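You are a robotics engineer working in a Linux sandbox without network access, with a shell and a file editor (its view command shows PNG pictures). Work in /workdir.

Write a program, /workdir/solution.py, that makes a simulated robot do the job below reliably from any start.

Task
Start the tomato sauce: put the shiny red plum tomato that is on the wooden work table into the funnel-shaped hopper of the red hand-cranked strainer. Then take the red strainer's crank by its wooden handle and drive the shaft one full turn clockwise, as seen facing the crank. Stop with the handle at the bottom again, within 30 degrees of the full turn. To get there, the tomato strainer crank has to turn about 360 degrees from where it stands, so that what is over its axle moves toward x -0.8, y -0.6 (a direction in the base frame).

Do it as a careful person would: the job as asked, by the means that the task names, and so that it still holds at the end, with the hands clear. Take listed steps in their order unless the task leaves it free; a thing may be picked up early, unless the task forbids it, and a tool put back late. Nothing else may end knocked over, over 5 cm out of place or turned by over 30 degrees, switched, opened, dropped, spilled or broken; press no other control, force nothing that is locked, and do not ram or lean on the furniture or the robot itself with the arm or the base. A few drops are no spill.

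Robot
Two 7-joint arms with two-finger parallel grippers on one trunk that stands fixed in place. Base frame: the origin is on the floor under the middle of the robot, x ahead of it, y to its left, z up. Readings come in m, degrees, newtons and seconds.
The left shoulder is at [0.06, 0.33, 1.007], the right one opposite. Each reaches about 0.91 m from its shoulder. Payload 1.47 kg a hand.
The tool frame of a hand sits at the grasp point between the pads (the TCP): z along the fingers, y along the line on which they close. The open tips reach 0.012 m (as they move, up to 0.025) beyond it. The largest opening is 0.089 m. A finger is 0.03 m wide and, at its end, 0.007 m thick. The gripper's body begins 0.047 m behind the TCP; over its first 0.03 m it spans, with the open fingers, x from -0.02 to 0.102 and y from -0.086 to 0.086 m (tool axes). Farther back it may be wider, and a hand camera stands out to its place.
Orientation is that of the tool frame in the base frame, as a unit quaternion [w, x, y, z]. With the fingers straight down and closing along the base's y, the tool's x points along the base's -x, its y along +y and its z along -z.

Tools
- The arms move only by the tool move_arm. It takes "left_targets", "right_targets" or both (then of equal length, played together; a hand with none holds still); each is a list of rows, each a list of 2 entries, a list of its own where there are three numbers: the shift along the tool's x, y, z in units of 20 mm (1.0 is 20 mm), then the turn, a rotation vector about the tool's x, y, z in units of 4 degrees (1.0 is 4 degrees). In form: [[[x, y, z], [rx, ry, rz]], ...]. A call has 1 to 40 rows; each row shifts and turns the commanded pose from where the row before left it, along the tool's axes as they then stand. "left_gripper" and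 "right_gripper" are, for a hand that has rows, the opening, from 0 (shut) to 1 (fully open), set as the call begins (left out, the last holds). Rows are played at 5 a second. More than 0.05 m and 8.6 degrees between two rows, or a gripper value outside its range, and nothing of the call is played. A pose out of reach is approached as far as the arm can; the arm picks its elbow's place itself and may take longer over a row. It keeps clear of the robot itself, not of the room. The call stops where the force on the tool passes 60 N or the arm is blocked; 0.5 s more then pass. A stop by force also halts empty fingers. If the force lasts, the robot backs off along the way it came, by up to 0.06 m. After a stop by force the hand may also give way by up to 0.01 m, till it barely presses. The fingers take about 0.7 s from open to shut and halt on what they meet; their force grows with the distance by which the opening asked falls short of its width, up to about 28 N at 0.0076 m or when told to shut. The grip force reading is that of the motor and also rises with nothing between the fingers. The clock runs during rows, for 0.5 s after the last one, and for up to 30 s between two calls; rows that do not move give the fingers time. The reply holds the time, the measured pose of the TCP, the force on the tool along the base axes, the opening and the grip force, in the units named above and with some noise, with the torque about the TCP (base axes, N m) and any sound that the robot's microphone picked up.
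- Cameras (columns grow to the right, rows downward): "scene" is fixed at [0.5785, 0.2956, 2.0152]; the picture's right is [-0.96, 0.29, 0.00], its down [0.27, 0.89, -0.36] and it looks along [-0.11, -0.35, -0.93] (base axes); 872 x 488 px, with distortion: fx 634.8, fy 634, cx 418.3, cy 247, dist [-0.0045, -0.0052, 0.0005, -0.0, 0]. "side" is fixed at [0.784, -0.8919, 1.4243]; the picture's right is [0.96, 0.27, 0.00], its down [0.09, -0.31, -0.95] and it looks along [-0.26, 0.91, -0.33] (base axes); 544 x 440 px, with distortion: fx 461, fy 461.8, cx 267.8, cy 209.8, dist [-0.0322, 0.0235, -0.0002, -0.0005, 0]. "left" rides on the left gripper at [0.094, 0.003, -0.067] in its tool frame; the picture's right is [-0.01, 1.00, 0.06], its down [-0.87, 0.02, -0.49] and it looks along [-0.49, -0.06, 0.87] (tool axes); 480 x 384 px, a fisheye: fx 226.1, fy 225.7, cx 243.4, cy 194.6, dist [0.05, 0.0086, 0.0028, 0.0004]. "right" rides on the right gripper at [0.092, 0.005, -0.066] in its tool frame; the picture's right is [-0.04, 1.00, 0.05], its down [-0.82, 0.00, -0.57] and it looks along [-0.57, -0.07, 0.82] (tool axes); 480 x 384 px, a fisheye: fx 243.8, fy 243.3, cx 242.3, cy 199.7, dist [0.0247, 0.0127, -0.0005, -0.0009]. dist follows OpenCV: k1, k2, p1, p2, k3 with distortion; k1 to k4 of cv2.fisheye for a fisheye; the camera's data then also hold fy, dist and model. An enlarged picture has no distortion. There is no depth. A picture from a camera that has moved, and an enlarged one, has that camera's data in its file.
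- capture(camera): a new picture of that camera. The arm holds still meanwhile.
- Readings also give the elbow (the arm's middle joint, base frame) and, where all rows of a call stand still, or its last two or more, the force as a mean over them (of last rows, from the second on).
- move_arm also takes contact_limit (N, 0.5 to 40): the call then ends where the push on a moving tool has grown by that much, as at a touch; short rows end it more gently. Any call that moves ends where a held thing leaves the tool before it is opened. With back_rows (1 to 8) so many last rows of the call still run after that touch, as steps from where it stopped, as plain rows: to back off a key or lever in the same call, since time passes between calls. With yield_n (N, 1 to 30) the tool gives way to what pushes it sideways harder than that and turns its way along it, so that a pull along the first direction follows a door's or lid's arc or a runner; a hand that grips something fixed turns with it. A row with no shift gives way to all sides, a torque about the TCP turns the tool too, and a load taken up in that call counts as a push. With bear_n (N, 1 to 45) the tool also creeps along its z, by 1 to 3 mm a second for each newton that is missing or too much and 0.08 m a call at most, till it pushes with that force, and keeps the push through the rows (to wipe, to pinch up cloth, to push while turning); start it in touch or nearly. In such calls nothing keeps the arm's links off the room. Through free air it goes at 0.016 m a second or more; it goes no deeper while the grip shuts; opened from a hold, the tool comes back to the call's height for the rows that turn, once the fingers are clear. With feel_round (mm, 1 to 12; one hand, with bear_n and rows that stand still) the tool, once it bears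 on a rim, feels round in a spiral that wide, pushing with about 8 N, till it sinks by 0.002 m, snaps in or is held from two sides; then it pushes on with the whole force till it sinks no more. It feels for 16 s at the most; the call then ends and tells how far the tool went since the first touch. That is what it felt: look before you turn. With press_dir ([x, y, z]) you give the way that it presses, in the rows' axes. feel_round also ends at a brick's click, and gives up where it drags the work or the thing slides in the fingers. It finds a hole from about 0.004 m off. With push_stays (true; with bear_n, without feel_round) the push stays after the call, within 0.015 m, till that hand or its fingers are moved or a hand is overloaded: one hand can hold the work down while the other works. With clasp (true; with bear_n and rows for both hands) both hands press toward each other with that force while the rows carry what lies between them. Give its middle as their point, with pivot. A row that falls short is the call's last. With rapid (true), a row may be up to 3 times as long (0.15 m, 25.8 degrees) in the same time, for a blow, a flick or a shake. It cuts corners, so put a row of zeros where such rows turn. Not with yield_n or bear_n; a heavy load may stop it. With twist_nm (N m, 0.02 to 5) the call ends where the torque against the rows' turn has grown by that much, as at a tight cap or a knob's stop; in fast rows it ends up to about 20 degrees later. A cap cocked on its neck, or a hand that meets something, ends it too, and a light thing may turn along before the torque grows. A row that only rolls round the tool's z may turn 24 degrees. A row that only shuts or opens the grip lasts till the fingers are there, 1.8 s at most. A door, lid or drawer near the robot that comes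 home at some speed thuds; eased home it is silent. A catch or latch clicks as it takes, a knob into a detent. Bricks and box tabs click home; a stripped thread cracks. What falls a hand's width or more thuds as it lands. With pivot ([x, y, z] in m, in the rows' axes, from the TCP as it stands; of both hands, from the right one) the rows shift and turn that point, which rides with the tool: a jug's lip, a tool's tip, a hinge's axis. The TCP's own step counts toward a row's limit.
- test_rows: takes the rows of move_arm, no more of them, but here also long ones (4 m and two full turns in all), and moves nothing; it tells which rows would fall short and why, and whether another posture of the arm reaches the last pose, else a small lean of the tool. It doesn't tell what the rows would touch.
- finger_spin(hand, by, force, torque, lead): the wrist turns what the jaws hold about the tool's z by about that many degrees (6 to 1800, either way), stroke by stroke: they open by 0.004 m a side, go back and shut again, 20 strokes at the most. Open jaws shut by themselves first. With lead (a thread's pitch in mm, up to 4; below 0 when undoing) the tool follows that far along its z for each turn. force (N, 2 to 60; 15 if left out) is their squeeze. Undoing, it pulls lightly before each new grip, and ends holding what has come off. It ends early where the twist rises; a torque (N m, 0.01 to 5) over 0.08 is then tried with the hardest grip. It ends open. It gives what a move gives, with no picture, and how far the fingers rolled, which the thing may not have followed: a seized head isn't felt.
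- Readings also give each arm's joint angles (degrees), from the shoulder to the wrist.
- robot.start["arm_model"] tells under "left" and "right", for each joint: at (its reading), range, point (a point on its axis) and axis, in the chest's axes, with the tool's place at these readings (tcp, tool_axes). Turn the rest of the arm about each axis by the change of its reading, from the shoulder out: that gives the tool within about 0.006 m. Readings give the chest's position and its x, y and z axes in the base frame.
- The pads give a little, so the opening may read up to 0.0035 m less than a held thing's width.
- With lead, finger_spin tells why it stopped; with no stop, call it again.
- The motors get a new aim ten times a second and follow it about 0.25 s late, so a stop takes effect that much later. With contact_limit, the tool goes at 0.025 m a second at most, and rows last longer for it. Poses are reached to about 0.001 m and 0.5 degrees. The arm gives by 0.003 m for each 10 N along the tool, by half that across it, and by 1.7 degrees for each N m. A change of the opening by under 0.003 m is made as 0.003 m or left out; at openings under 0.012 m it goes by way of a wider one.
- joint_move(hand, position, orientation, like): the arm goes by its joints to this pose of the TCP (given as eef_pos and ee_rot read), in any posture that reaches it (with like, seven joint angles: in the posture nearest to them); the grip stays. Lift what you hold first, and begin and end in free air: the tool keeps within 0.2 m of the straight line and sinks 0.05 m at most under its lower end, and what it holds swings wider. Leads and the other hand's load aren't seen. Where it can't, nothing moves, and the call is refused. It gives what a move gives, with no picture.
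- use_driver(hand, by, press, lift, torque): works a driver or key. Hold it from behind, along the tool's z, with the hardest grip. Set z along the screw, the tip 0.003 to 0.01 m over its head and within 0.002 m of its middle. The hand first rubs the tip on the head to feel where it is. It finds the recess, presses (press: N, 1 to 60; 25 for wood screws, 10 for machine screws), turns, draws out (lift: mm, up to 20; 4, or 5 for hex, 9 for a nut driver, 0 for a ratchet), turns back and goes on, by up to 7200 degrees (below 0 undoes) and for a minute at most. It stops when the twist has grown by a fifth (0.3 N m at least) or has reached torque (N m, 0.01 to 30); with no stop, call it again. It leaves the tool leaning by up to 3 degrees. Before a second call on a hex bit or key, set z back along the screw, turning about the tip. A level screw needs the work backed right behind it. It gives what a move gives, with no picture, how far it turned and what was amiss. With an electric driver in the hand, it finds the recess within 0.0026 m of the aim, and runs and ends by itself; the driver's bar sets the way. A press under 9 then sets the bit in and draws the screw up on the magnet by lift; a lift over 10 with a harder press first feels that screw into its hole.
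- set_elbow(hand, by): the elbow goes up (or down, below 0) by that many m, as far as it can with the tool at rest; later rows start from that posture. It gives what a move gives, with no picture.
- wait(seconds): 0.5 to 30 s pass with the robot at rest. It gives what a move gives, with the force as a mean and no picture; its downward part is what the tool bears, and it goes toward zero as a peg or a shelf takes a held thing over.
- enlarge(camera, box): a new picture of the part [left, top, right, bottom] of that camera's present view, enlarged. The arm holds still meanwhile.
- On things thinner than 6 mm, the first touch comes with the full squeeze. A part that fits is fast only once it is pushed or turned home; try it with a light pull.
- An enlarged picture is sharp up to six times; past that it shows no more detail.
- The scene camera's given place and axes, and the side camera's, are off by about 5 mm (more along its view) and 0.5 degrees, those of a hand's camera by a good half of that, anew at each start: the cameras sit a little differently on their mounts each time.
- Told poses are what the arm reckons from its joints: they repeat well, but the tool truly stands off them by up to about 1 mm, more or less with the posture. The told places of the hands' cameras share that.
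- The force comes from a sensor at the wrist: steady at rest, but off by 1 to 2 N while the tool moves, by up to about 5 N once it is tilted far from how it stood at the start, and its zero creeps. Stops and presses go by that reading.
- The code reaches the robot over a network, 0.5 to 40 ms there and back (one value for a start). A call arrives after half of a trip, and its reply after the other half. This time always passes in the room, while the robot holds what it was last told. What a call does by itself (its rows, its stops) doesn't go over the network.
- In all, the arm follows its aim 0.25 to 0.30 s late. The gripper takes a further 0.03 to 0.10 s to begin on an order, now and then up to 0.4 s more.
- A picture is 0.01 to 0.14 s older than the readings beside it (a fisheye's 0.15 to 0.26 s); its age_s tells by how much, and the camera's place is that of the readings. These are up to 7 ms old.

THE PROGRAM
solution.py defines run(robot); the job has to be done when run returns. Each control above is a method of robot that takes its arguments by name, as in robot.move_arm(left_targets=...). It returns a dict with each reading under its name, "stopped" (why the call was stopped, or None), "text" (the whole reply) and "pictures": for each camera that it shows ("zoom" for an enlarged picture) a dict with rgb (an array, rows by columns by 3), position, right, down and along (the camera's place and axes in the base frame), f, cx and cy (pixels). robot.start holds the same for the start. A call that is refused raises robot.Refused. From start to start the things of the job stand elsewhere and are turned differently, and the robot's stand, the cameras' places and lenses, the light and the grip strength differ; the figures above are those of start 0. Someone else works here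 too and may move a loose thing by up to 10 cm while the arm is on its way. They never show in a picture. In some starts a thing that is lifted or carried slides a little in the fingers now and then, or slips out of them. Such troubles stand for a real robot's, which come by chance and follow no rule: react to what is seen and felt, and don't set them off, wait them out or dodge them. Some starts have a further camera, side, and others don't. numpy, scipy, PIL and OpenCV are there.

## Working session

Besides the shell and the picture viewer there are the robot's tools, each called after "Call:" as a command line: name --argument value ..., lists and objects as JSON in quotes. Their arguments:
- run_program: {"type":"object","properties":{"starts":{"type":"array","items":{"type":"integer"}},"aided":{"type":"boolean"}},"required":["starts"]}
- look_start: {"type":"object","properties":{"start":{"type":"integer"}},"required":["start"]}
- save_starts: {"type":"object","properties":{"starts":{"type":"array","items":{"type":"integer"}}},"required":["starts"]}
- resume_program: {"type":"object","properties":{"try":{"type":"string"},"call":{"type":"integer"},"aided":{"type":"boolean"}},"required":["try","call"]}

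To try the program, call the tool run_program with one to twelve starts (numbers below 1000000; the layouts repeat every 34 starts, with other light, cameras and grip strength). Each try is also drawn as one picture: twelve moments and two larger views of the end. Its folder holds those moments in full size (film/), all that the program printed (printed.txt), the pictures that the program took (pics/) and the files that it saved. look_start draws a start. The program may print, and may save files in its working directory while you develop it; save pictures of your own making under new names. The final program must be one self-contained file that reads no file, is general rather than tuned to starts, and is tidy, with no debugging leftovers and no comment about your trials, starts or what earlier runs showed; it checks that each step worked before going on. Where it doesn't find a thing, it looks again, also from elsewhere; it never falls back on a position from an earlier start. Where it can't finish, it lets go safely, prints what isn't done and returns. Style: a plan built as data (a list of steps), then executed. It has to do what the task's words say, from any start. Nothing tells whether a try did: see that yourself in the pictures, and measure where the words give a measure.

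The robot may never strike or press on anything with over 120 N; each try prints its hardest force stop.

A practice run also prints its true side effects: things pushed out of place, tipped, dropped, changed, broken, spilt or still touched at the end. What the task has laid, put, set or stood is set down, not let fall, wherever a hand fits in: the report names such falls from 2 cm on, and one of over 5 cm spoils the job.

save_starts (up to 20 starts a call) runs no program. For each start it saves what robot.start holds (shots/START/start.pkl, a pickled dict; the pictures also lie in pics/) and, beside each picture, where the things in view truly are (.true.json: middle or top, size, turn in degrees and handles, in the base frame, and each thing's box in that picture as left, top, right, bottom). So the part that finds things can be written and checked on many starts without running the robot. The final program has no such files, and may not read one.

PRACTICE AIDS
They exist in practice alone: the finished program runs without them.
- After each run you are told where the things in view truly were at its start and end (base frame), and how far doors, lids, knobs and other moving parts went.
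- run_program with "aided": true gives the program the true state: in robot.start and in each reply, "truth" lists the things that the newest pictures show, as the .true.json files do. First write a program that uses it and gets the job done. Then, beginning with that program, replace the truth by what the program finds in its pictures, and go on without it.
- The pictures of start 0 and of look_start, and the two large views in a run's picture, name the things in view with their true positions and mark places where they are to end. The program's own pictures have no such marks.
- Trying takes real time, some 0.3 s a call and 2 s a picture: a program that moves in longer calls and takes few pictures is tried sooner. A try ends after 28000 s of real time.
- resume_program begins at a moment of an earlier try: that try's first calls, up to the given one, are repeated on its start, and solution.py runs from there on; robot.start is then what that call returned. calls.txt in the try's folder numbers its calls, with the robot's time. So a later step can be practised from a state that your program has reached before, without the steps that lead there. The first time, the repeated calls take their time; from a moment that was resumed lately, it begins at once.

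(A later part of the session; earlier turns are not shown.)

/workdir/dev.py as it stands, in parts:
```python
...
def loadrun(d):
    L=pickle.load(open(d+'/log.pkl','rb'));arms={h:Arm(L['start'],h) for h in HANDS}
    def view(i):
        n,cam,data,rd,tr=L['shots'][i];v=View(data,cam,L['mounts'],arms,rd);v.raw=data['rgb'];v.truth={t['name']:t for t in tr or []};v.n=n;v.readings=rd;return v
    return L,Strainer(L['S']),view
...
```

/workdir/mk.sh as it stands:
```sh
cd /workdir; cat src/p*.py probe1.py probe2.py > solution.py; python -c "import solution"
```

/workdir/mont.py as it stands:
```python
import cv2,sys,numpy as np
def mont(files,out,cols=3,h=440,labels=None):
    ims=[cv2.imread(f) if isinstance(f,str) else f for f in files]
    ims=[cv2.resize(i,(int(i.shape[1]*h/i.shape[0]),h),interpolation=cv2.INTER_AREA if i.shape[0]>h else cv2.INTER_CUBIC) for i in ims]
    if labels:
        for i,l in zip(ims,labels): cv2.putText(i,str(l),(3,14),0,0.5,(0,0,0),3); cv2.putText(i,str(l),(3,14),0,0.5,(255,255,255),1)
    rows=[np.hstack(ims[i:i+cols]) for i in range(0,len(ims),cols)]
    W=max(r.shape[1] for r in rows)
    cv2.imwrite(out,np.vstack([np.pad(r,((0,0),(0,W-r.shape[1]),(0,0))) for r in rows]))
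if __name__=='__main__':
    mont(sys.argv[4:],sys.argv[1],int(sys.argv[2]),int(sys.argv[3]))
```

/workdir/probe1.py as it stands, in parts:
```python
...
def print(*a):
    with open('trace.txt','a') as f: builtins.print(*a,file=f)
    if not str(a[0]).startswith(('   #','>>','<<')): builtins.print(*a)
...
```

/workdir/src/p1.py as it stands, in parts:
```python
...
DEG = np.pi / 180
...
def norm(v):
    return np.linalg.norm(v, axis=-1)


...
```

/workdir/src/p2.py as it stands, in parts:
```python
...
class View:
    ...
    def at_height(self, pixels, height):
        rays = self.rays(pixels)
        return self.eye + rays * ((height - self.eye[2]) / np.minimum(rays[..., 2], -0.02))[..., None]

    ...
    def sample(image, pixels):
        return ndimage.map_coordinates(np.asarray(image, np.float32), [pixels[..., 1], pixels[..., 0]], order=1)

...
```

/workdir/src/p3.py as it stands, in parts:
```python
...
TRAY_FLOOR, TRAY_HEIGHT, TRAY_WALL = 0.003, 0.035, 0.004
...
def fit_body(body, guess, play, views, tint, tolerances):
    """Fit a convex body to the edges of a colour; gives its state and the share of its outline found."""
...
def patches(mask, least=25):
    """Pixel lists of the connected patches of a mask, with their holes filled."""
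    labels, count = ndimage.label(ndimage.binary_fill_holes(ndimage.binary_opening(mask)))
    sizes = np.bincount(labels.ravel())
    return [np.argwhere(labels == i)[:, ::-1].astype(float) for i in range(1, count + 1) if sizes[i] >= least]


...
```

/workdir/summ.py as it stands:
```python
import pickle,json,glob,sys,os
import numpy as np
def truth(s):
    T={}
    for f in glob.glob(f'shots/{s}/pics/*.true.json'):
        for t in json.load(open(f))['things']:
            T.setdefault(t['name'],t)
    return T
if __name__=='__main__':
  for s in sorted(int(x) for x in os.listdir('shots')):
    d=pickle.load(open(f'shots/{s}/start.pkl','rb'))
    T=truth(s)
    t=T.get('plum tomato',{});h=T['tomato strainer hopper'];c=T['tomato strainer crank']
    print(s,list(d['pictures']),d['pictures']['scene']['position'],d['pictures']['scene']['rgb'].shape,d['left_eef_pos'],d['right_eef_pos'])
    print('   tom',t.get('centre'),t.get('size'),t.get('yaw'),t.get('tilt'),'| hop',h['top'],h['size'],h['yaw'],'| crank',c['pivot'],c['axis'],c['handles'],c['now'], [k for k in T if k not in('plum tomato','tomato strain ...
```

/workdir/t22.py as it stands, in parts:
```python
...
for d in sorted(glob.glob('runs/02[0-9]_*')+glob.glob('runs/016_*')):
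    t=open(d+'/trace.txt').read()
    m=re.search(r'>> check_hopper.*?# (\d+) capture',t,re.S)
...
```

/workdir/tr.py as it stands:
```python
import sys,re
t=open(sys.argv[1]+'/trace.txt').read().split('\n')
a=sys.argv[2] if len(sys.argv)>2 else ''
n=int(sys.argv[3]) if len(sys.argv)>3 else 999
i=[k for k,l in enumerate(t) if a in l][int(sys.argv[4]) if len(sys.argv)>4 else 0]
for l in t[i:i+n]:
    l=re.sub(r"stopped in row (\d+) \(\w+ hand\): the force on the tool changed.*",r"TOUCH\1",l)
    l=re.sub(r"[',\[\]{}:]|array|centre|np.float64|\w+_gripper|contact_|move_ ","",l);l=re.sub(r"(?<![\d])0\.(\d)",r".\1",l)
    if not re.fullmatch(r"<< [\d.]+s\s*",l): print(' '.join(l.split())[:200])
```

Call:
run_program --starts '[1043,1044,1045,1046,1047,1048,1049,1050,1051,1052,1053]'

```text
start 1043: the program ran to its end; ended at 156 s after 84 calls; force stops 0; side effects: none; picture: runs/027_start1043/film.png
truly, at the start (base frame, m): plum tomato middle [0.845, -0.33, 0.881], turned -125.0 degrees; tomato strainer hopper top [0.401, 0.039, 1.066], turned 51.0 degrees; tomato strainer crank middle [0.321, 0.102, 0.948], turned to 0.0 degrees (shut 0.0, open 360.0)
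truly, at the end (base frame, m): plum tomato middle [0.393, 0.039, 1.084], turned -101.0 degrees; tomato strainer hopper top [0.401, 0.039, 1.066], turned 51.0 degrees; tomato strainer crank middle [0.323, 0.104, 0.948], turned to 361.7 degrees (shut 0.0, open 360.0)
truly, parts that move: tomato strainer crank turns from 0 (shut) to 360 (open) degrees: 0 at the start, 0 to 361.7 on the way, 361.7 at the end; nutcracker lever turns from 0 (shut) to 85 (open) degrees: -0 at the start, -0 to -0 on the way, -0 at the end
The tomato is in the hopper and the crank has made one full turn.

start 1044: the program ran to its end; ended at 48 s after 35 calls; force stops 0; side effects: none; picture: runs/027_start1044/film.png
truly, at the start (base frame, m): plum tomato middle [1.291, 0.047, 0.877], turned -92.0 degrees; tomato strainer hopper top [0.683, 0.056, 1.061], turned 89.0 degrees; tomato strainer crank middle [0.581, 0.058, 0.943], turned to 0.0 degrees (shut 0.0, open 360.0)
truly, at the end (base frame, m): plum tomato middle [1.291, 0.047, 0.877], turned -92.0 degrees; tomato strainer hopper top [0.683, 0.056, 1.061], turned 89.0 degrees; tomato strainer crank middle [0.581, 0.058, 0.943], turned to 0.0 degrees (shut 0.0, open 360.0)
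truly, parts that move: tomato strainer crank turns from 0 (shut) to 360 (open) degrees: 0 at the start, 0 to 0 on the way, 0 at the end
Could not reach over the tomato: the tomato is out of both arms' reach
Could not reach over the tomato: the tomato is out of both arms' reach
Could not reach over the tomato: the tomato is out of both arms' reach
Could not reach over the tomato: the tomato is out of both arms' reach
Not done: reach over the tomato; measure the tomato; choose a grip; roll the tomato off the tray's wall; grip the tomato; carry the tomato to the hopper; set the tomato down in the hopper; see the tomato lie in the hopper; find the handle; reach for the handle; put the fingers round the handle; turn the crank once; leave the handle at the bottom; take the hands away.

start 1045: the program ran to its end; ended at 185 s after 98 calls; force stops 0; side effects: none; picture: runs/027_start1045/film.png
truly, at the start (base frame, m): plum tomato middle [0.747, -0.158, 0.88], turned -131.0 degrees; tomato strainer hopper top [0.372, 0.114, 1.065], turned 52.0 degrees; tomato strainer crank middle [0.292, 0.178, 0.947], turned to 0.0 degrees (shut 0.0, open 360.0)
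truly, at the end (base frame, m): plum tomato middle [0.366, 0.117, 1.083], turned -97.0 degrees; tomato strainer hopper top [0.372, 0.114, 1.065], turned 52.0 degrees; tomato strainer crank middle [0.294, 0.18, 0.947], turned to 362.3 degrees (shut 0.0, open 360.0); nutcracker lever middle [0.595, 0.32, 1.028], turned to -0.0 degrees (shut 0.0, open 85.0)
truly, parts that move: tomato strainer crank turns from 0 (shut) to 360 (open) degrees: 0 at the start, 0 to 362.3 on the way, 362.3 at the end; nutcracker lever turns from 0 (shut) to 85 (open) degrees: -0 at the start, -0 to -0 on the way, -0 at the end
The tomato is in the hopper and the crank has made one full turn.

start 1046: the program ran to its end; ended at 187 s after 100 calls; force stops 0; side effects: none; picture: runs/027_start1046/film.png
truly, at the start (base frame, m): plum tomato middle [0.763, -0.099, 0.881], turned -133.0 degrees; tomato strainer hopper top [0.475, 0.16, 1.068], turned 46.0 degrees; tomato strainer crank middle [0.402, 0.231, 0.949], turned to 0.0 degrees (shut 0.0, open 360.0)
truly, at the end (base frame, m): plum tomato middle [0.48, 0.167, 1.084], turned -40.0 degrees; tomato strainer hopper top [0.475, 0.16, 1.068], turned 46.0 degrees; tomato strainer crank middle [0.405, 0.234, 0.949], turned to 362.9 degrees (shut 0.0, open 360.0)
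truly, parts that move: tomato strainer crank turns from 0 (shut) to 360 (open) degrees: 0 at the start, 0 to 363 on the way, 362.9 at the end; nutcracker lever turns from 0 (shut) to 85 (open) degrees: -0 at the start, -0 to -0 on the way, -0 at the end
The tomato is in the hopper and the crank has made one full turn.

start 1047: the program ran to its end; ended at 189 s after 100 calls; force stops 0; side effects: none; picture: runs/027_start1047/film.png
truly, at the start (base frame, m): plum tomato middle [0.722, -0.251, 0.88], turned -144.0 degrees; tomato strainer hopper top [0.495, 0.042, 1.066], turned 38.0 degrees; tomato strainer crank middle [0.432, 0.123, 0.948], turned to 0.0 degrees (shut 0.0, open 360.0)
truly, at the end (base frame, m): plum tomato middle [0.5, 0.044, 1.085], turned -53.0 degrees; tomato strainer hopper top [0.495, 0.042, 1.066], turned 38.0 degrees; tomato strainer crank middle [0.435, 0.125, 0.948], turned to 362.3 degrees (shut 0.0, open 360.0)
truly, parts that move: tomato strainer crank turns from 0 (shut) to 360 (open) degrees: 0 at the start, 0 to 362.3 on the way, 362.3 at the end; nutcracker lever turns from 0 (shut) to 85 (open) degrees: -0 at the start, -0 to -0 on the way, -0 at the end
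The tomato is in the hopper and the crank has made one full turn.

start 1048: the program ran to its end; ended at 162 s after 85 calls; force stops 0; side effects: none; picture: runs/027_start1048/film.png
truly, at the start (base frame, m): plum tomato middle [0.739, -0.06, 0.875], turned -137.0 degrees; tomato strainer hopper top [0.486, 0.179, 1.06], turned 49.0 degrees; tomato strainer crank middle [0.409, 0.246, 0.942], turned to 0.0 degrees (shut 0.0, open 360.0)
truly, at the end (base frame, m): plum tomato middle [0.49, 0.187, 1.079], turned -57.0 degrees; tomato strainer hopper top [0.486, 0.179, 1.06], turned 49.0 degrees; tomato strainer crank middle [0.411, 0.249, 0.942], turned to 362.6 degrees (shut 0.0, open 360.0)
truly, parts that move: tomato strainer crank turns from 0 (shut) to 360 (open) degrees: 0 at the start, 0 to 362.6 on the way, 362.6 at the end; nutcracker lever turns from 0 (shut) to 85 (open) degrees: -0 at the start, -0 to -0 on the way, -0 at the end
The tomato is in the hopper and the crank has made one full turn.

start 1049: the program ran to its end; ended at 211 s after 115 calls; force stops 0; side effects: none; picture: runs/027_start1049/film.png
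truly, at the start (base frame, m): plum tomato middle [0.389, -0.855, 0.891], turned 178.0 degrees; tomato strainer hopper top [0.407, -0.297, 1.077], turned -5.0 degrees; tomato strainer crank middle [0.416, -0.195, 0.959], turned to 0.0 degrees (shut 0.0, open 360.0)
truly, at the end (base frame, m): plum tomato middle [0.409, -0.304, 1.094], turned -172.0 degrees; tomato strainer hopper top [0.407, -0.297, 1.077], turned -5.0 degrees; tomato strainer crank middle [0.418, -0.195, 0.959], turned to 361.9 degrees (shut 0.0, open 360.0)
truly, parts that move: tomato strainer crank turns from 0 (shut) to 360 (open) degrees: 0 at the start, 0 to 361.9 on the way, 361.9 at the end; nutcracker lever turns from 0 (shut) to 85 (open) degrees: -0 at the start, -0 to -0 on the way, -0 at the end
The tomato is in the hopper and the crank has made one full turn.

start 1050: the program ran to its end; ended at 178 s after 97 calls; force stops 0; side effects: none; picture: runs/027_start1050/film.png
truly, at the start (base frame, m): plum tomato middle [0.422, -0.872, 0.88], turned 176.0 degrees; tomato strainer hopper top [0.432, -0.292, 1.065], turned -1.0 degrees; tomato strainer crank middle [0.435, -0.189, 0.947], turned to 0.0 degrees (shut 0.0, open 360.0)
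truly, at the end (base frame, m): plum tomato middle [0.433, -0.297, 1.084], turned -174.0 degrees; tomato strainer hopper top [0.432, -0.292, 1.065], turned -1.0 degrees; tomato strainer crank middle [0.437, -0.189, 0.947], turned to 361.9 degrees (shut 0.0, open 360.0)
truly, parts that move: tomato strainer crank turns from 0 (shut) to 360 (open) degrees: 0 at the start, 0 to 361.9 on the way, 361.9 at the end; nutcracker lever turns from 0 (shut) to 85 (open) degrees: -0 at the start, -0 to -0 on the way, -0 at the end
The tomato is in the hopper and the crank has made one full turn.

start 1051: the program ran to its end; ended at 190 s after 99 calls; force stops 0; side effects: none; picture: runs/027_start1051/film.png
truly, at the start (base frame, m): plum tomato middle [0.844, -0.23, 0.887], turned -135.0 degrees; tomato strainer hopper top [0.531, 0.11, 1.074], turned 44.0 degrees; tomato strainer crank middle [0.46, 0.184, 0.956], turned to 0.0 degrees (shut 0.0, open 360.0)
truly, at the end (base frame, m): plum tomato middle [0.534, 0.11, 1.093], turned -49.0 degrees; tomato strainer hopper top [0.531, 0.11, 1.074], turned 44.0 degrees; tomato strainer crank middle [0.463, 0.186, 0.956], turned to 362.3 degrees (shut 0.0, open 360.0)
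truly, parts that move: tomato strainer crank turns from 0 (shut) to 360 (open) degrees: 0 at the start, 0 to 362.3 on the way, 362.3 at the end; nutcracker lever turns from 0 (shut) to 85 (open) degrees: -0 at the start, -0 to -0 on the way, -0 at the end
The tomato is in the hopper and the crank has made one full turn.

start 1052: the program ran to its end; ended at 149 s after 81 calls; force stops 0; side effects: none; picture: runs/027_start1052/film.png
truly, at the start (base frame, m): plum tomato middle [0.353, -0.891, 0.877], turned 174.0 degrees; tomato strainer hopper top [0.42, -0.296, 1.065], turned -4.0 degrees; tomato strainer crank middle [0.427, -0.194, 0.946], turned to 0.0 degrees (shut 0.0, open 360.0)
truly, at the end (base frame, m): plum tomato middle [0.419, -0.299, 1.081], turned -175.0 degrees; tomato strainer hopper top [0.42, -0.296, 1.065], turned -4.0 degrees; tomato strainer crank middle [0.432, -0.194, 0.947], turned to 363.2 degrees (shut 0.0, open 360.0)
truly, parts that move: tomato strainer crank turns from 0 (shut) to 360 (open) degrees: 0 at the start, 0 to 363.2 on the way, 363.2 at the end; nutcracker lever turns from 0 (shut) to 85 (open) degrees: -0 at the start, -0 to -0 on the way, -0 at the end
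The tomato is in the hopper and the crank has made one full turn.

start 1053: the program ran to its end; ended at 189 s after 100 calls; force stops 0; side effects: none; picture: runs/027_start1053/film.png
truly, at the start (base frame, m): plum tomato middle [0.836, -0.295, 0.881], turned -138.0 degrees; tomato strainer hopper top [0.516, 0.077, 1.066], turned 39.0 degrees; tomato strainer crank middle [0.452, 0.157, 0.948], turned to 0.0 degrees (shut 0.0, open 360.0)
truly, at the end (base frame, m): plum tomato middle [0.511, 0.071, 1.085], turned -50.0 degrees; tomato strainer hopper top [0.516, 0.077, 1.066], turned 39.0 degrees; tomato strainer crank middle [0.454, 0.158, 0.948], turned to 361.2 degrees (shut 0.0, open 360.0)
truly, parts that move: tomato strainer crank turns from 0 (shut) to 360 (open) degrees: 0 at the start, 0 to 361.3 on the way, 361.2 at the end; nutcracker lever turns from 0 (shut) to 85 (open) degrees: -0 at the start, -0 to -0 on the way, -0 at the end
The tomato is in the hopper and the crank has made one full turn.
```

View /workdir/runs/026_start1039/film.png

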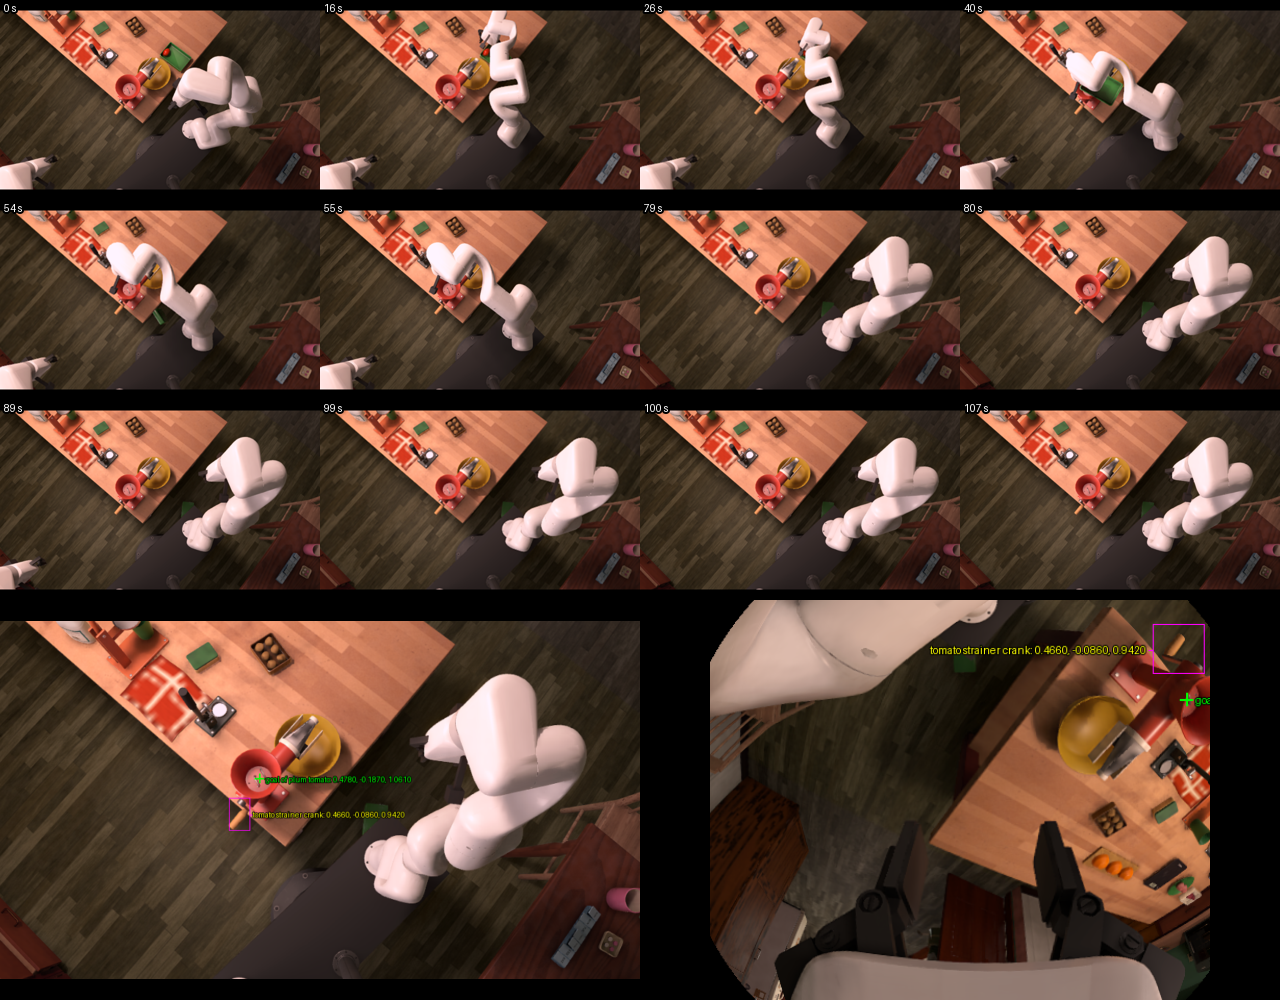

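```bash
cd /workdir && cp solution.py final_v1.py; ls runs/026_start1039/ runs/026_start1039/film; ls runs/026_start1039/pics | grep png | tr '\n' ' '; head -48 runs/026_start1039/calls.txt | cut -c1-160
```

```text
runs/026_start1039/:
calls.txt
film
film.png
pics
printed.txt
solution.py

runs/026_start1039/film:
00_0s.png
01_16s.png
02_26s.png
03_40s.png
04_54s.png
05_55s.png
06_79s.png
07_80s.png
08_89s.png
09_99s.png
10_100s.png
11_107s.png
000_left.png 000_right.png 000_scene.png 000_side.png 005_right.png 008_right.png 013_right.png 028_right.png 037_scene.png 039_right.png 041_left.png 043_side.png 050_scene.png 052_right.png 054_left.png 056_side.png 062_scene.png 064_right.png 066_left.png 068_side.png 076_scene.png 078_right.png 080_left.png 082_side.png 1 7.8 s joint_move
2 9.3 s joint_move
3 10.4 s wait
4 10.4 s capture
5 11.4 s move_arm
6 12.4 s wait
7 12.5 s capture
8 15.7 s joint_move
9 17.3 s move_arm
10 18.3 s wait
11 18.3 s capture
12 19.5 s move_arm
13 26.2 s move_arm
14 27.2 s move_arm
15 27.9 s move_arm
16 29.2 s move_arm
17 30.6 s move_arm
18 31.9 s move_arm
19 33.5 s move_arm
20 36.6 s move_arm
21 39.7 s move_arm
22 40.8 s wait
23 40.8 s capture
24 43.9 s move_arm
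25 45.5 s move_arm
26 48.0 s move_arm
27 49.4 s move_arm
28 53.7 s move_arm
29 54.7 s wait
30 54.7 s capture
31 55.8 s wait
32 55.8 s capture
33 56.8 s wait
34 56.8 s capture
35 57.9 s wait
36 57.9 s capture
37 60.6 s joint_move
38 79.2 s move_arm
39 80.2 s wait
40 80.2 s capture
41 81.3 s wait
42 81.3 s capture
43 82.3 s wait
44 82.4 s capture
45 83.4 s wait
46 83.4 s capture
47 85.9 s joint_move
48 87.7 s move_arm
```

```bash
cd /workdir && python - <<'E'
import cv2,numpy as np
I=[cv2.imread(f'runs/026_start1039/pics/{n}_right.png') for n in('005','008','013','028')]
cv2.imwrite('pics/a.png',cv2.resize(np.vstack([np.hstack(I[:2]),np.hstack(I[2:])]),None,fx=1.3,fy=1.3))
E
sh mk.sh
```

```text
(no output)
```

View /workdir/pics/a.png

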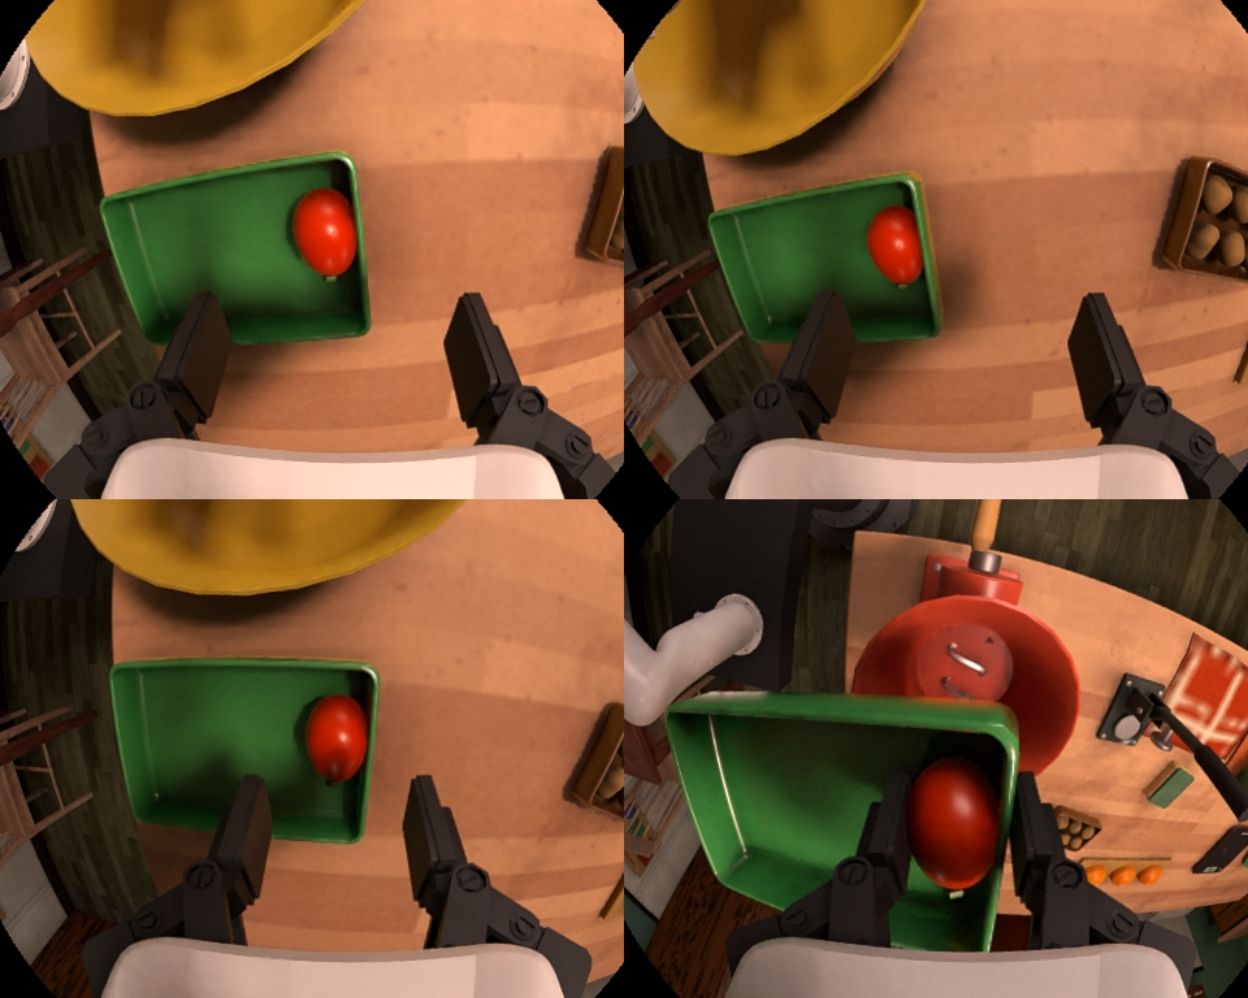

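Call:
run_program --starts '[1039]' --aided true

```text
start 1039: the program ran to its end; ended at 108 s after 73 calls; force stops 0; side effects: plum tomato on the floor; tomato dish was pushed out of place; tomato dish was dropped, not set down; plum tomato was dropped, not set down; plum tomato was let fall 8 cm into its place; picture: runs/028_start1039/film.png
truly, at the start (base frame, m): plum tomato middle [0.542, -0.547, 0.875], turned -175.0 degrees; tomato strainer hopper top [0.478, -0.187, 1.061], turned 7.0 degrees; tomato strainer crank middle [0.466, -0.086, 0.942], turned to 0.0 degrees (shut 0.0, open 360.0)
truly, at the end (base frame, m): plum tomato middle [0.356, -0.319, 0.011], turned 38.0 degrees; tomato strainer hopper top [0.478, -0.187, 1.061], turned 7.0 degrees; tomato strainer crank middle [0.466, -0.086, 0.942], turned to 0.0 degrees (shut 0.0, open 360.0)
truly, parts that move: tomato strainer crank turns from 0 (shut) to 360 (open) degrees: 0 at the start, 0 to 0 on the way, 0 at the end; nutcracker lever turns from 0 (shut) to 85 (open) degrees: -0 at the start, -0 to -0 on the way, -0 at the end
Could not set the tomato down in the hopper: the hand fell short of its aim
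Could not find the tomato: the tomato is not in the pictures
Could not find the tomato: the tomato is not in the pictures
Could not find the tomato: the tomato is not in the pictures
Could not find the tomato: the tomato is not in the pictures
Not done: find the tomato; reach over the tomato; measure the tomato; choose a grip; roll the tomato off the tray's wall; grip the tomato; carry the tomato to the hopper; set the tomato down in the hopper; see the tomato lie in the hopper; find the handle; reach for the handle; put the fingers round the handle; turn the crank once; leave the handle at the bottom; take the hands away.
```

```bash
cd /workdir && python tr.py runs/028_start1039 find_tomato 42
```

```text
>> find_tomato
<< .2s (( .551 -.5458 .8738 1.592 .0944 .9594 .0784) ( .4837 -.5694 .8508 .1446 .085 .057 ))
>> reach_tomato
# 1 joint r 7.2 .5306 -.4707 1.1568 F .3 .6 .3 o .0888 .0 q 38 18 -56 73 -9 101 -152
# 2 joint r 8.8 .5511 -.5565 .9726 F -.1 .3 .1 o .0888 .1 q 8 28 -51 87 33 86 -138
<< 3.5s cost .72 tilt 15 off 0 width .0384 local -.0009 0. .0098
>> measure_tomato
# 4 capture right .542 -.547 .875 yaw -175.0 tilt 17 .466 -.086 .942 now .0 .479 -.567 .869 yaw -172.0 tilt 0
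# 5 r 10.8 .5889 -.5415 .9894 F -.1 -.1 -.3 o .0888 .1 q 6 34 -49 77 37 91 -134
# 7 capture right .542 -.547 .875 yaw -175.0 tilt 17 .466 -.086 .942 now .0 .479 -.567 .869 yaw -172.0 tilt 0
<< .2s (( .5434 -.5411 .8756 1.7634 .1855 1.008 .0931) None)
>> choose_grip
<< 1.9s cost .48 tilt 15 off 0 width .0403 local -.0007 0. .0085
>> grip_tomato
# 8 joint r 15.2 .5451 -.5508 .9734 F .0 .2 .0 o .0888 .0 q 11 30 -54 87 33 89 -147
# 9 r 16.5 .5452 -.5509 .9737 F .2 .0 -.3 o .0561 .0 q 11 30 -54 87 33 89 -147 .0563
# 11 capture right .542 -.547 .875 yaw -175.0 tilt 17 .466 -.086 .942 now .0 .479 -.567 .869 yaw -172.0 tilt 0
# 12 r 18.7 .5447 -.547 .9333 F .2 .0 .0 o .0561 .0 q 11 31 -53 92 34 83 -149
# 13 r 25.1 .5436 -.5441 .8806 F .3 .2 2.1 o .0561 .4 q 12 34 -51 96 38 77 -152 limit 2.5 TOUCH29
# 14 r 26.1 .5435 -.5434 .8805 F .2 .1 .8 o .0561 .1 q 12 34 -51 97 37 77 -151 limit 2.5 TOUCH2
# 15 r 26.8 .5437 -.5438 .8856 F .1 .4 -.1 o .0561 .1 q 12 34 -51 96 37 77 -151
# 16 r 28.1 .5438 -.544 .8858 F .6 .4 .0 o .0439 .4 q 12 34 -51 96 37 77 -151 .0443
# 17 r 29.5 .5439 -.544 .8861 F .6 .3 .7 o .0396 5.5 q 12 34 -51 96 37 77 -151 .0373
# 18 r 30.8 .5439 -.544 .8861 F .1 .4 .2 o .0393 8.7 q 12 33 -51 96 37 77 -151 .0354
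>> carry_tomato
# 19 r 32.3 .545 -.5518 .9751 F .1 .4 -2.7 o .0399 10.7 q 10 29 -54 86 33 89 -147
# 20 r 35.5 .5251 -.4416 1.2019 F .6 .5 -3.4 o .0399 10.9 q 18 19 -53 59 25 115 -129
# 21 r 38.6 .4796 -.1897 1.2119 F .6 .6 -2.6 o .0399 11.3 q 51 0 -33 75 0 104 -89
>> set_tomato_down
# 23 capture right .477 -.194 1.2 yaw -169.0 tilt 31 .466 -.086 .942 now .0 .419 -.228 1.184 yaw -162.0 tilt 19
# 24 r 42.8 .4791 -.1867 1.1585 F 1.0 1.2 31.7 o .0399 16.0 q 51 -5 -30 90 -2 93 -87
Could not set the tomato down in the hopper the hand fell short of its aim
# 25 r 44.4 .4781 -.1895 1.186 F .2 .1 -2.7 o .0403 10.6 q 50 -2 -31 83 -1 99 -88 stopped in row 3 (right hand) the held thing left the tool; the commanded pose is now the measured one
# 26 r 46.9 .4834 -.2183 1.1627 F .7 .4 -.4 o .0389 7.1 q 48 -5 -32 89 -1 95 -91 limit 3 TOUCH2
# 27 r 48.2 .483 -.2188 1.1629 F -.4 -1.7 1.6 o .0568 .9 q 48 -5 -32 89 -1 95 -91 .0563
# 28 r 52.6 .4789 -.2045 1.252 F .5 .5 -.1 o .0564 .1 q 45 6 -33 61 5 113 -94 limit 10
>> find_tomato
# 30 capture scene .377 -.303 .01 yaw 37.0 tilt 57 .466 -.086 .942 now .0
# 32 capture right .356 -.319 .011 yaw 38.0 tilt 20 .466 -.086 .942 now .0
# 34 capture left .356 -.319 .011 yaw 38.0 tilt 20 .466 -.086 .942 now .0
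```

```bash
cd /workdir && export OMP_NUM_THREADS=1 && cat > t23.py <<'E'
from dev import *
L,S,view=loadrun('runs/028_start1039');O=[]
for i in (0,1):
    v=view(i);m=v.red<-.25
    for p in patches(m,100): print(i,len(p),p.min(0),p.max(0),np.percentile(v.sample(v.red,p),[5,25,50,75]))
    O.append(cv2.applyColorMap(np.uint8(np.clip(-v.red,0,1)*255),cv2.COLORMAP_JET)*m[...,None])
cv2.imwrite('pics/a.png',np.hstack(O))
E
python t23.py
```

```text
0 33648 [ 5. 84.] [285. 316.] [-1.1878 -1.047  -0.9037 -0.2873]
0 161 [ 41. 245.] [ 59. 257.] [-0.3093 -0.2946 -0.2819 -0.2666]
0 162 [ 52. 256.] [ 66. 276.] [-0.3143 -0.2888 -0.2742 -0.2606]
0 101 [  9. 338.] [ 23. 351.] [-0.7998 -0.6767 -0.4683 -0.3107]
1 305 [2. 0.] [22. 38.] [-0.2954 -0.2691 -0.2602 -0.2517]
1 24987 [  5. 118.] [244. 317.] [-1.1964 -1.0673 -0.8833 -0.2975]
1 101 [ 36. 228.] [ 50. 238.] [-0.3281 -0.297  -0.2824 -0.2712]
1 168 [ 39. 245.] [ 58. 257.] [-0.3224 -0.3047 -0.2873 -0.2743]
1 182 [ 50. 257.] [ 66. 275.] [-0.326  -0.3083 -0.2932 -0.275 ]
1 103 [ 12. 335.] [ 23. 349.] [-0.8458 -0.7271 -0.5425 -0.3781]
1 312 [  0. 346.] [ 17. 383.] [-0.311  -0.2758 -0.2615 -0.2517]
```

View /workdir/pics/a.png

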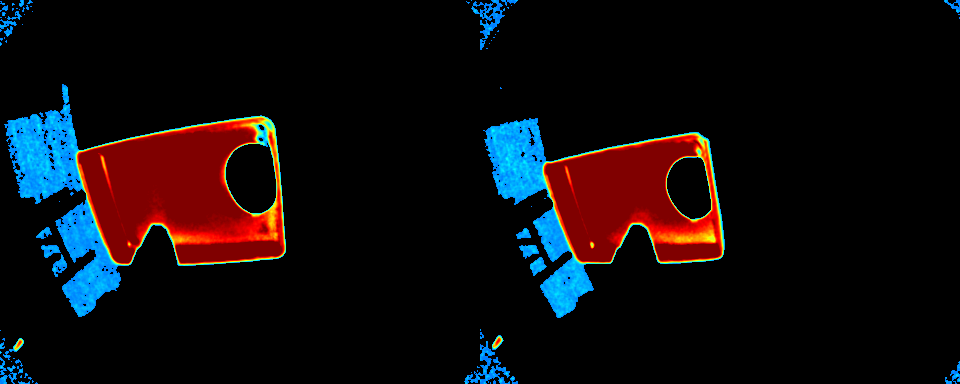

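```bash
cd /workdir && export OMP_NUM_THREADS=1 OPENBLAS_NUM_THREADS=1 && cat > t24.py <<'E'
from dev import *
import re
def cands(view, table, near, th):
    trays = []
    for pixels in patches(view.red < -th, 100):
        foot, rim = (cv2.convexHull(np.float32(1000 * view.at_height(pixels, table + z)[:, :2])) for z in (0, TRAY_HEIGHT))
        area, common = cv2.intersectConvexConvex(foot, rim)
        middle, size, angle = cv2.minAreaRect((common if area > 0 else rim) / 1000)
        if 0.065 < min(size) and max(size) < 0.28 and norm(middle - near[:2]) < 0.25:
            guess = np.r_[middle, table, angle * DEG, np.array(size) / 2]
            trays.append(fit_body(tray_body, guess, [0.02, 0.02, 1e-4, 0.2, 0.01, 0.01], [view], lambda view: -view.red, (0.015, 0.008, 0.004))+(np.median(view.sample(view.red,pixels)),))
    return max(trays, key=lambda tray: tray[1]) if trays else None
R=[]
for d in sorted(glob.glob('runs/02[0-48]_*')):
    t=open(d+'/trace.txt').read()
    for m in re.finditer(r'>> measure_tomato\n.*?# (\d+) capture.*\n.*\n.*?# (\d+) capture.*\n<< \S+ \(array\((\[.*?\])\)',t):
        L,S,view=loadrun(d);tom=np.array(eval(m[3]))
        for n in (m[1],m[2]):
            i=[k for k,s in enumerate(L['shots']) if s[0]==int(n)][0];v=view(i)
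            R.append((d,i,tom,[cands(v,tom[2]-.02*tom[5]-.003,tom,th) for th in (.25,.4,.55)]))
pickle.dump(R,open('trays.pkl','wb'))
for k in range(3):
    C=[r[3][k] for r in R];G=[c for c in C if c]
    print(k,len(C),'none',len(C)-len(G),'long',np.percentile([max(c[0][4:]) for c in G],[0,3,50,97,100]),'short',np.percentile([min(c[0][4:]) for c in G],[0,3,50,97,100]),'share',np.percentile([c[1] for c in G],[0,3,50]),'green',np.percentile([c[2] for c in G],[0,50,97,100]))
G=[max([c for c in r[3] if c],key=lambda c:c[1]) for r in R if any(r[3])]
print('best',len(G),'long',np.percentile([max(c[0][4:]) for c in G],[0,3,50,97,100]),'short',np.percentile([min(c[0][4:]) for c in G],[0,3,50,97,100]),'share',np.percentile([c[1] for c in G],[0,3,50]))
E
time python t24.py
```

```text
0 192 none 6 long [0.0641 0.0759 0.081  0.0876 0.1202] short [0.0402 0.0501 0.0582 0.0723 0.0807] share [0.5136 0.7277 0.9947] green [-1.1236 -0.7784 -0.5063 -0.3876]
1 192 none 3 long [0.064  0.0758 0.0809 0.0873 0.0884] short [0.0437 0.0494 0.0577 0.0634 0.0729] share [0.7268 0.8596 0.9946] green [-1.1249 -0.7978 -0.5452 -0.3949]
2 192 none 3 long [0.0565 0.0654 0.0807 0.0874 0.0888] short [0.0378 0.0492 0.0574 0.0632 0.0659] share [0.7593 0.818  0.9945] green [-1.1264 -0.8172 -0.6191 -0.4568]
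best 189 long [0.0641 0.0759 0.0811 0.0873 0.0888] short [0.0378 0.0505 0.0581 0.0633 0.0659] share [0.7947 0.924  1.    ]
real	0m22.118s
user	0m21.503s
sys	0m0.460s
```

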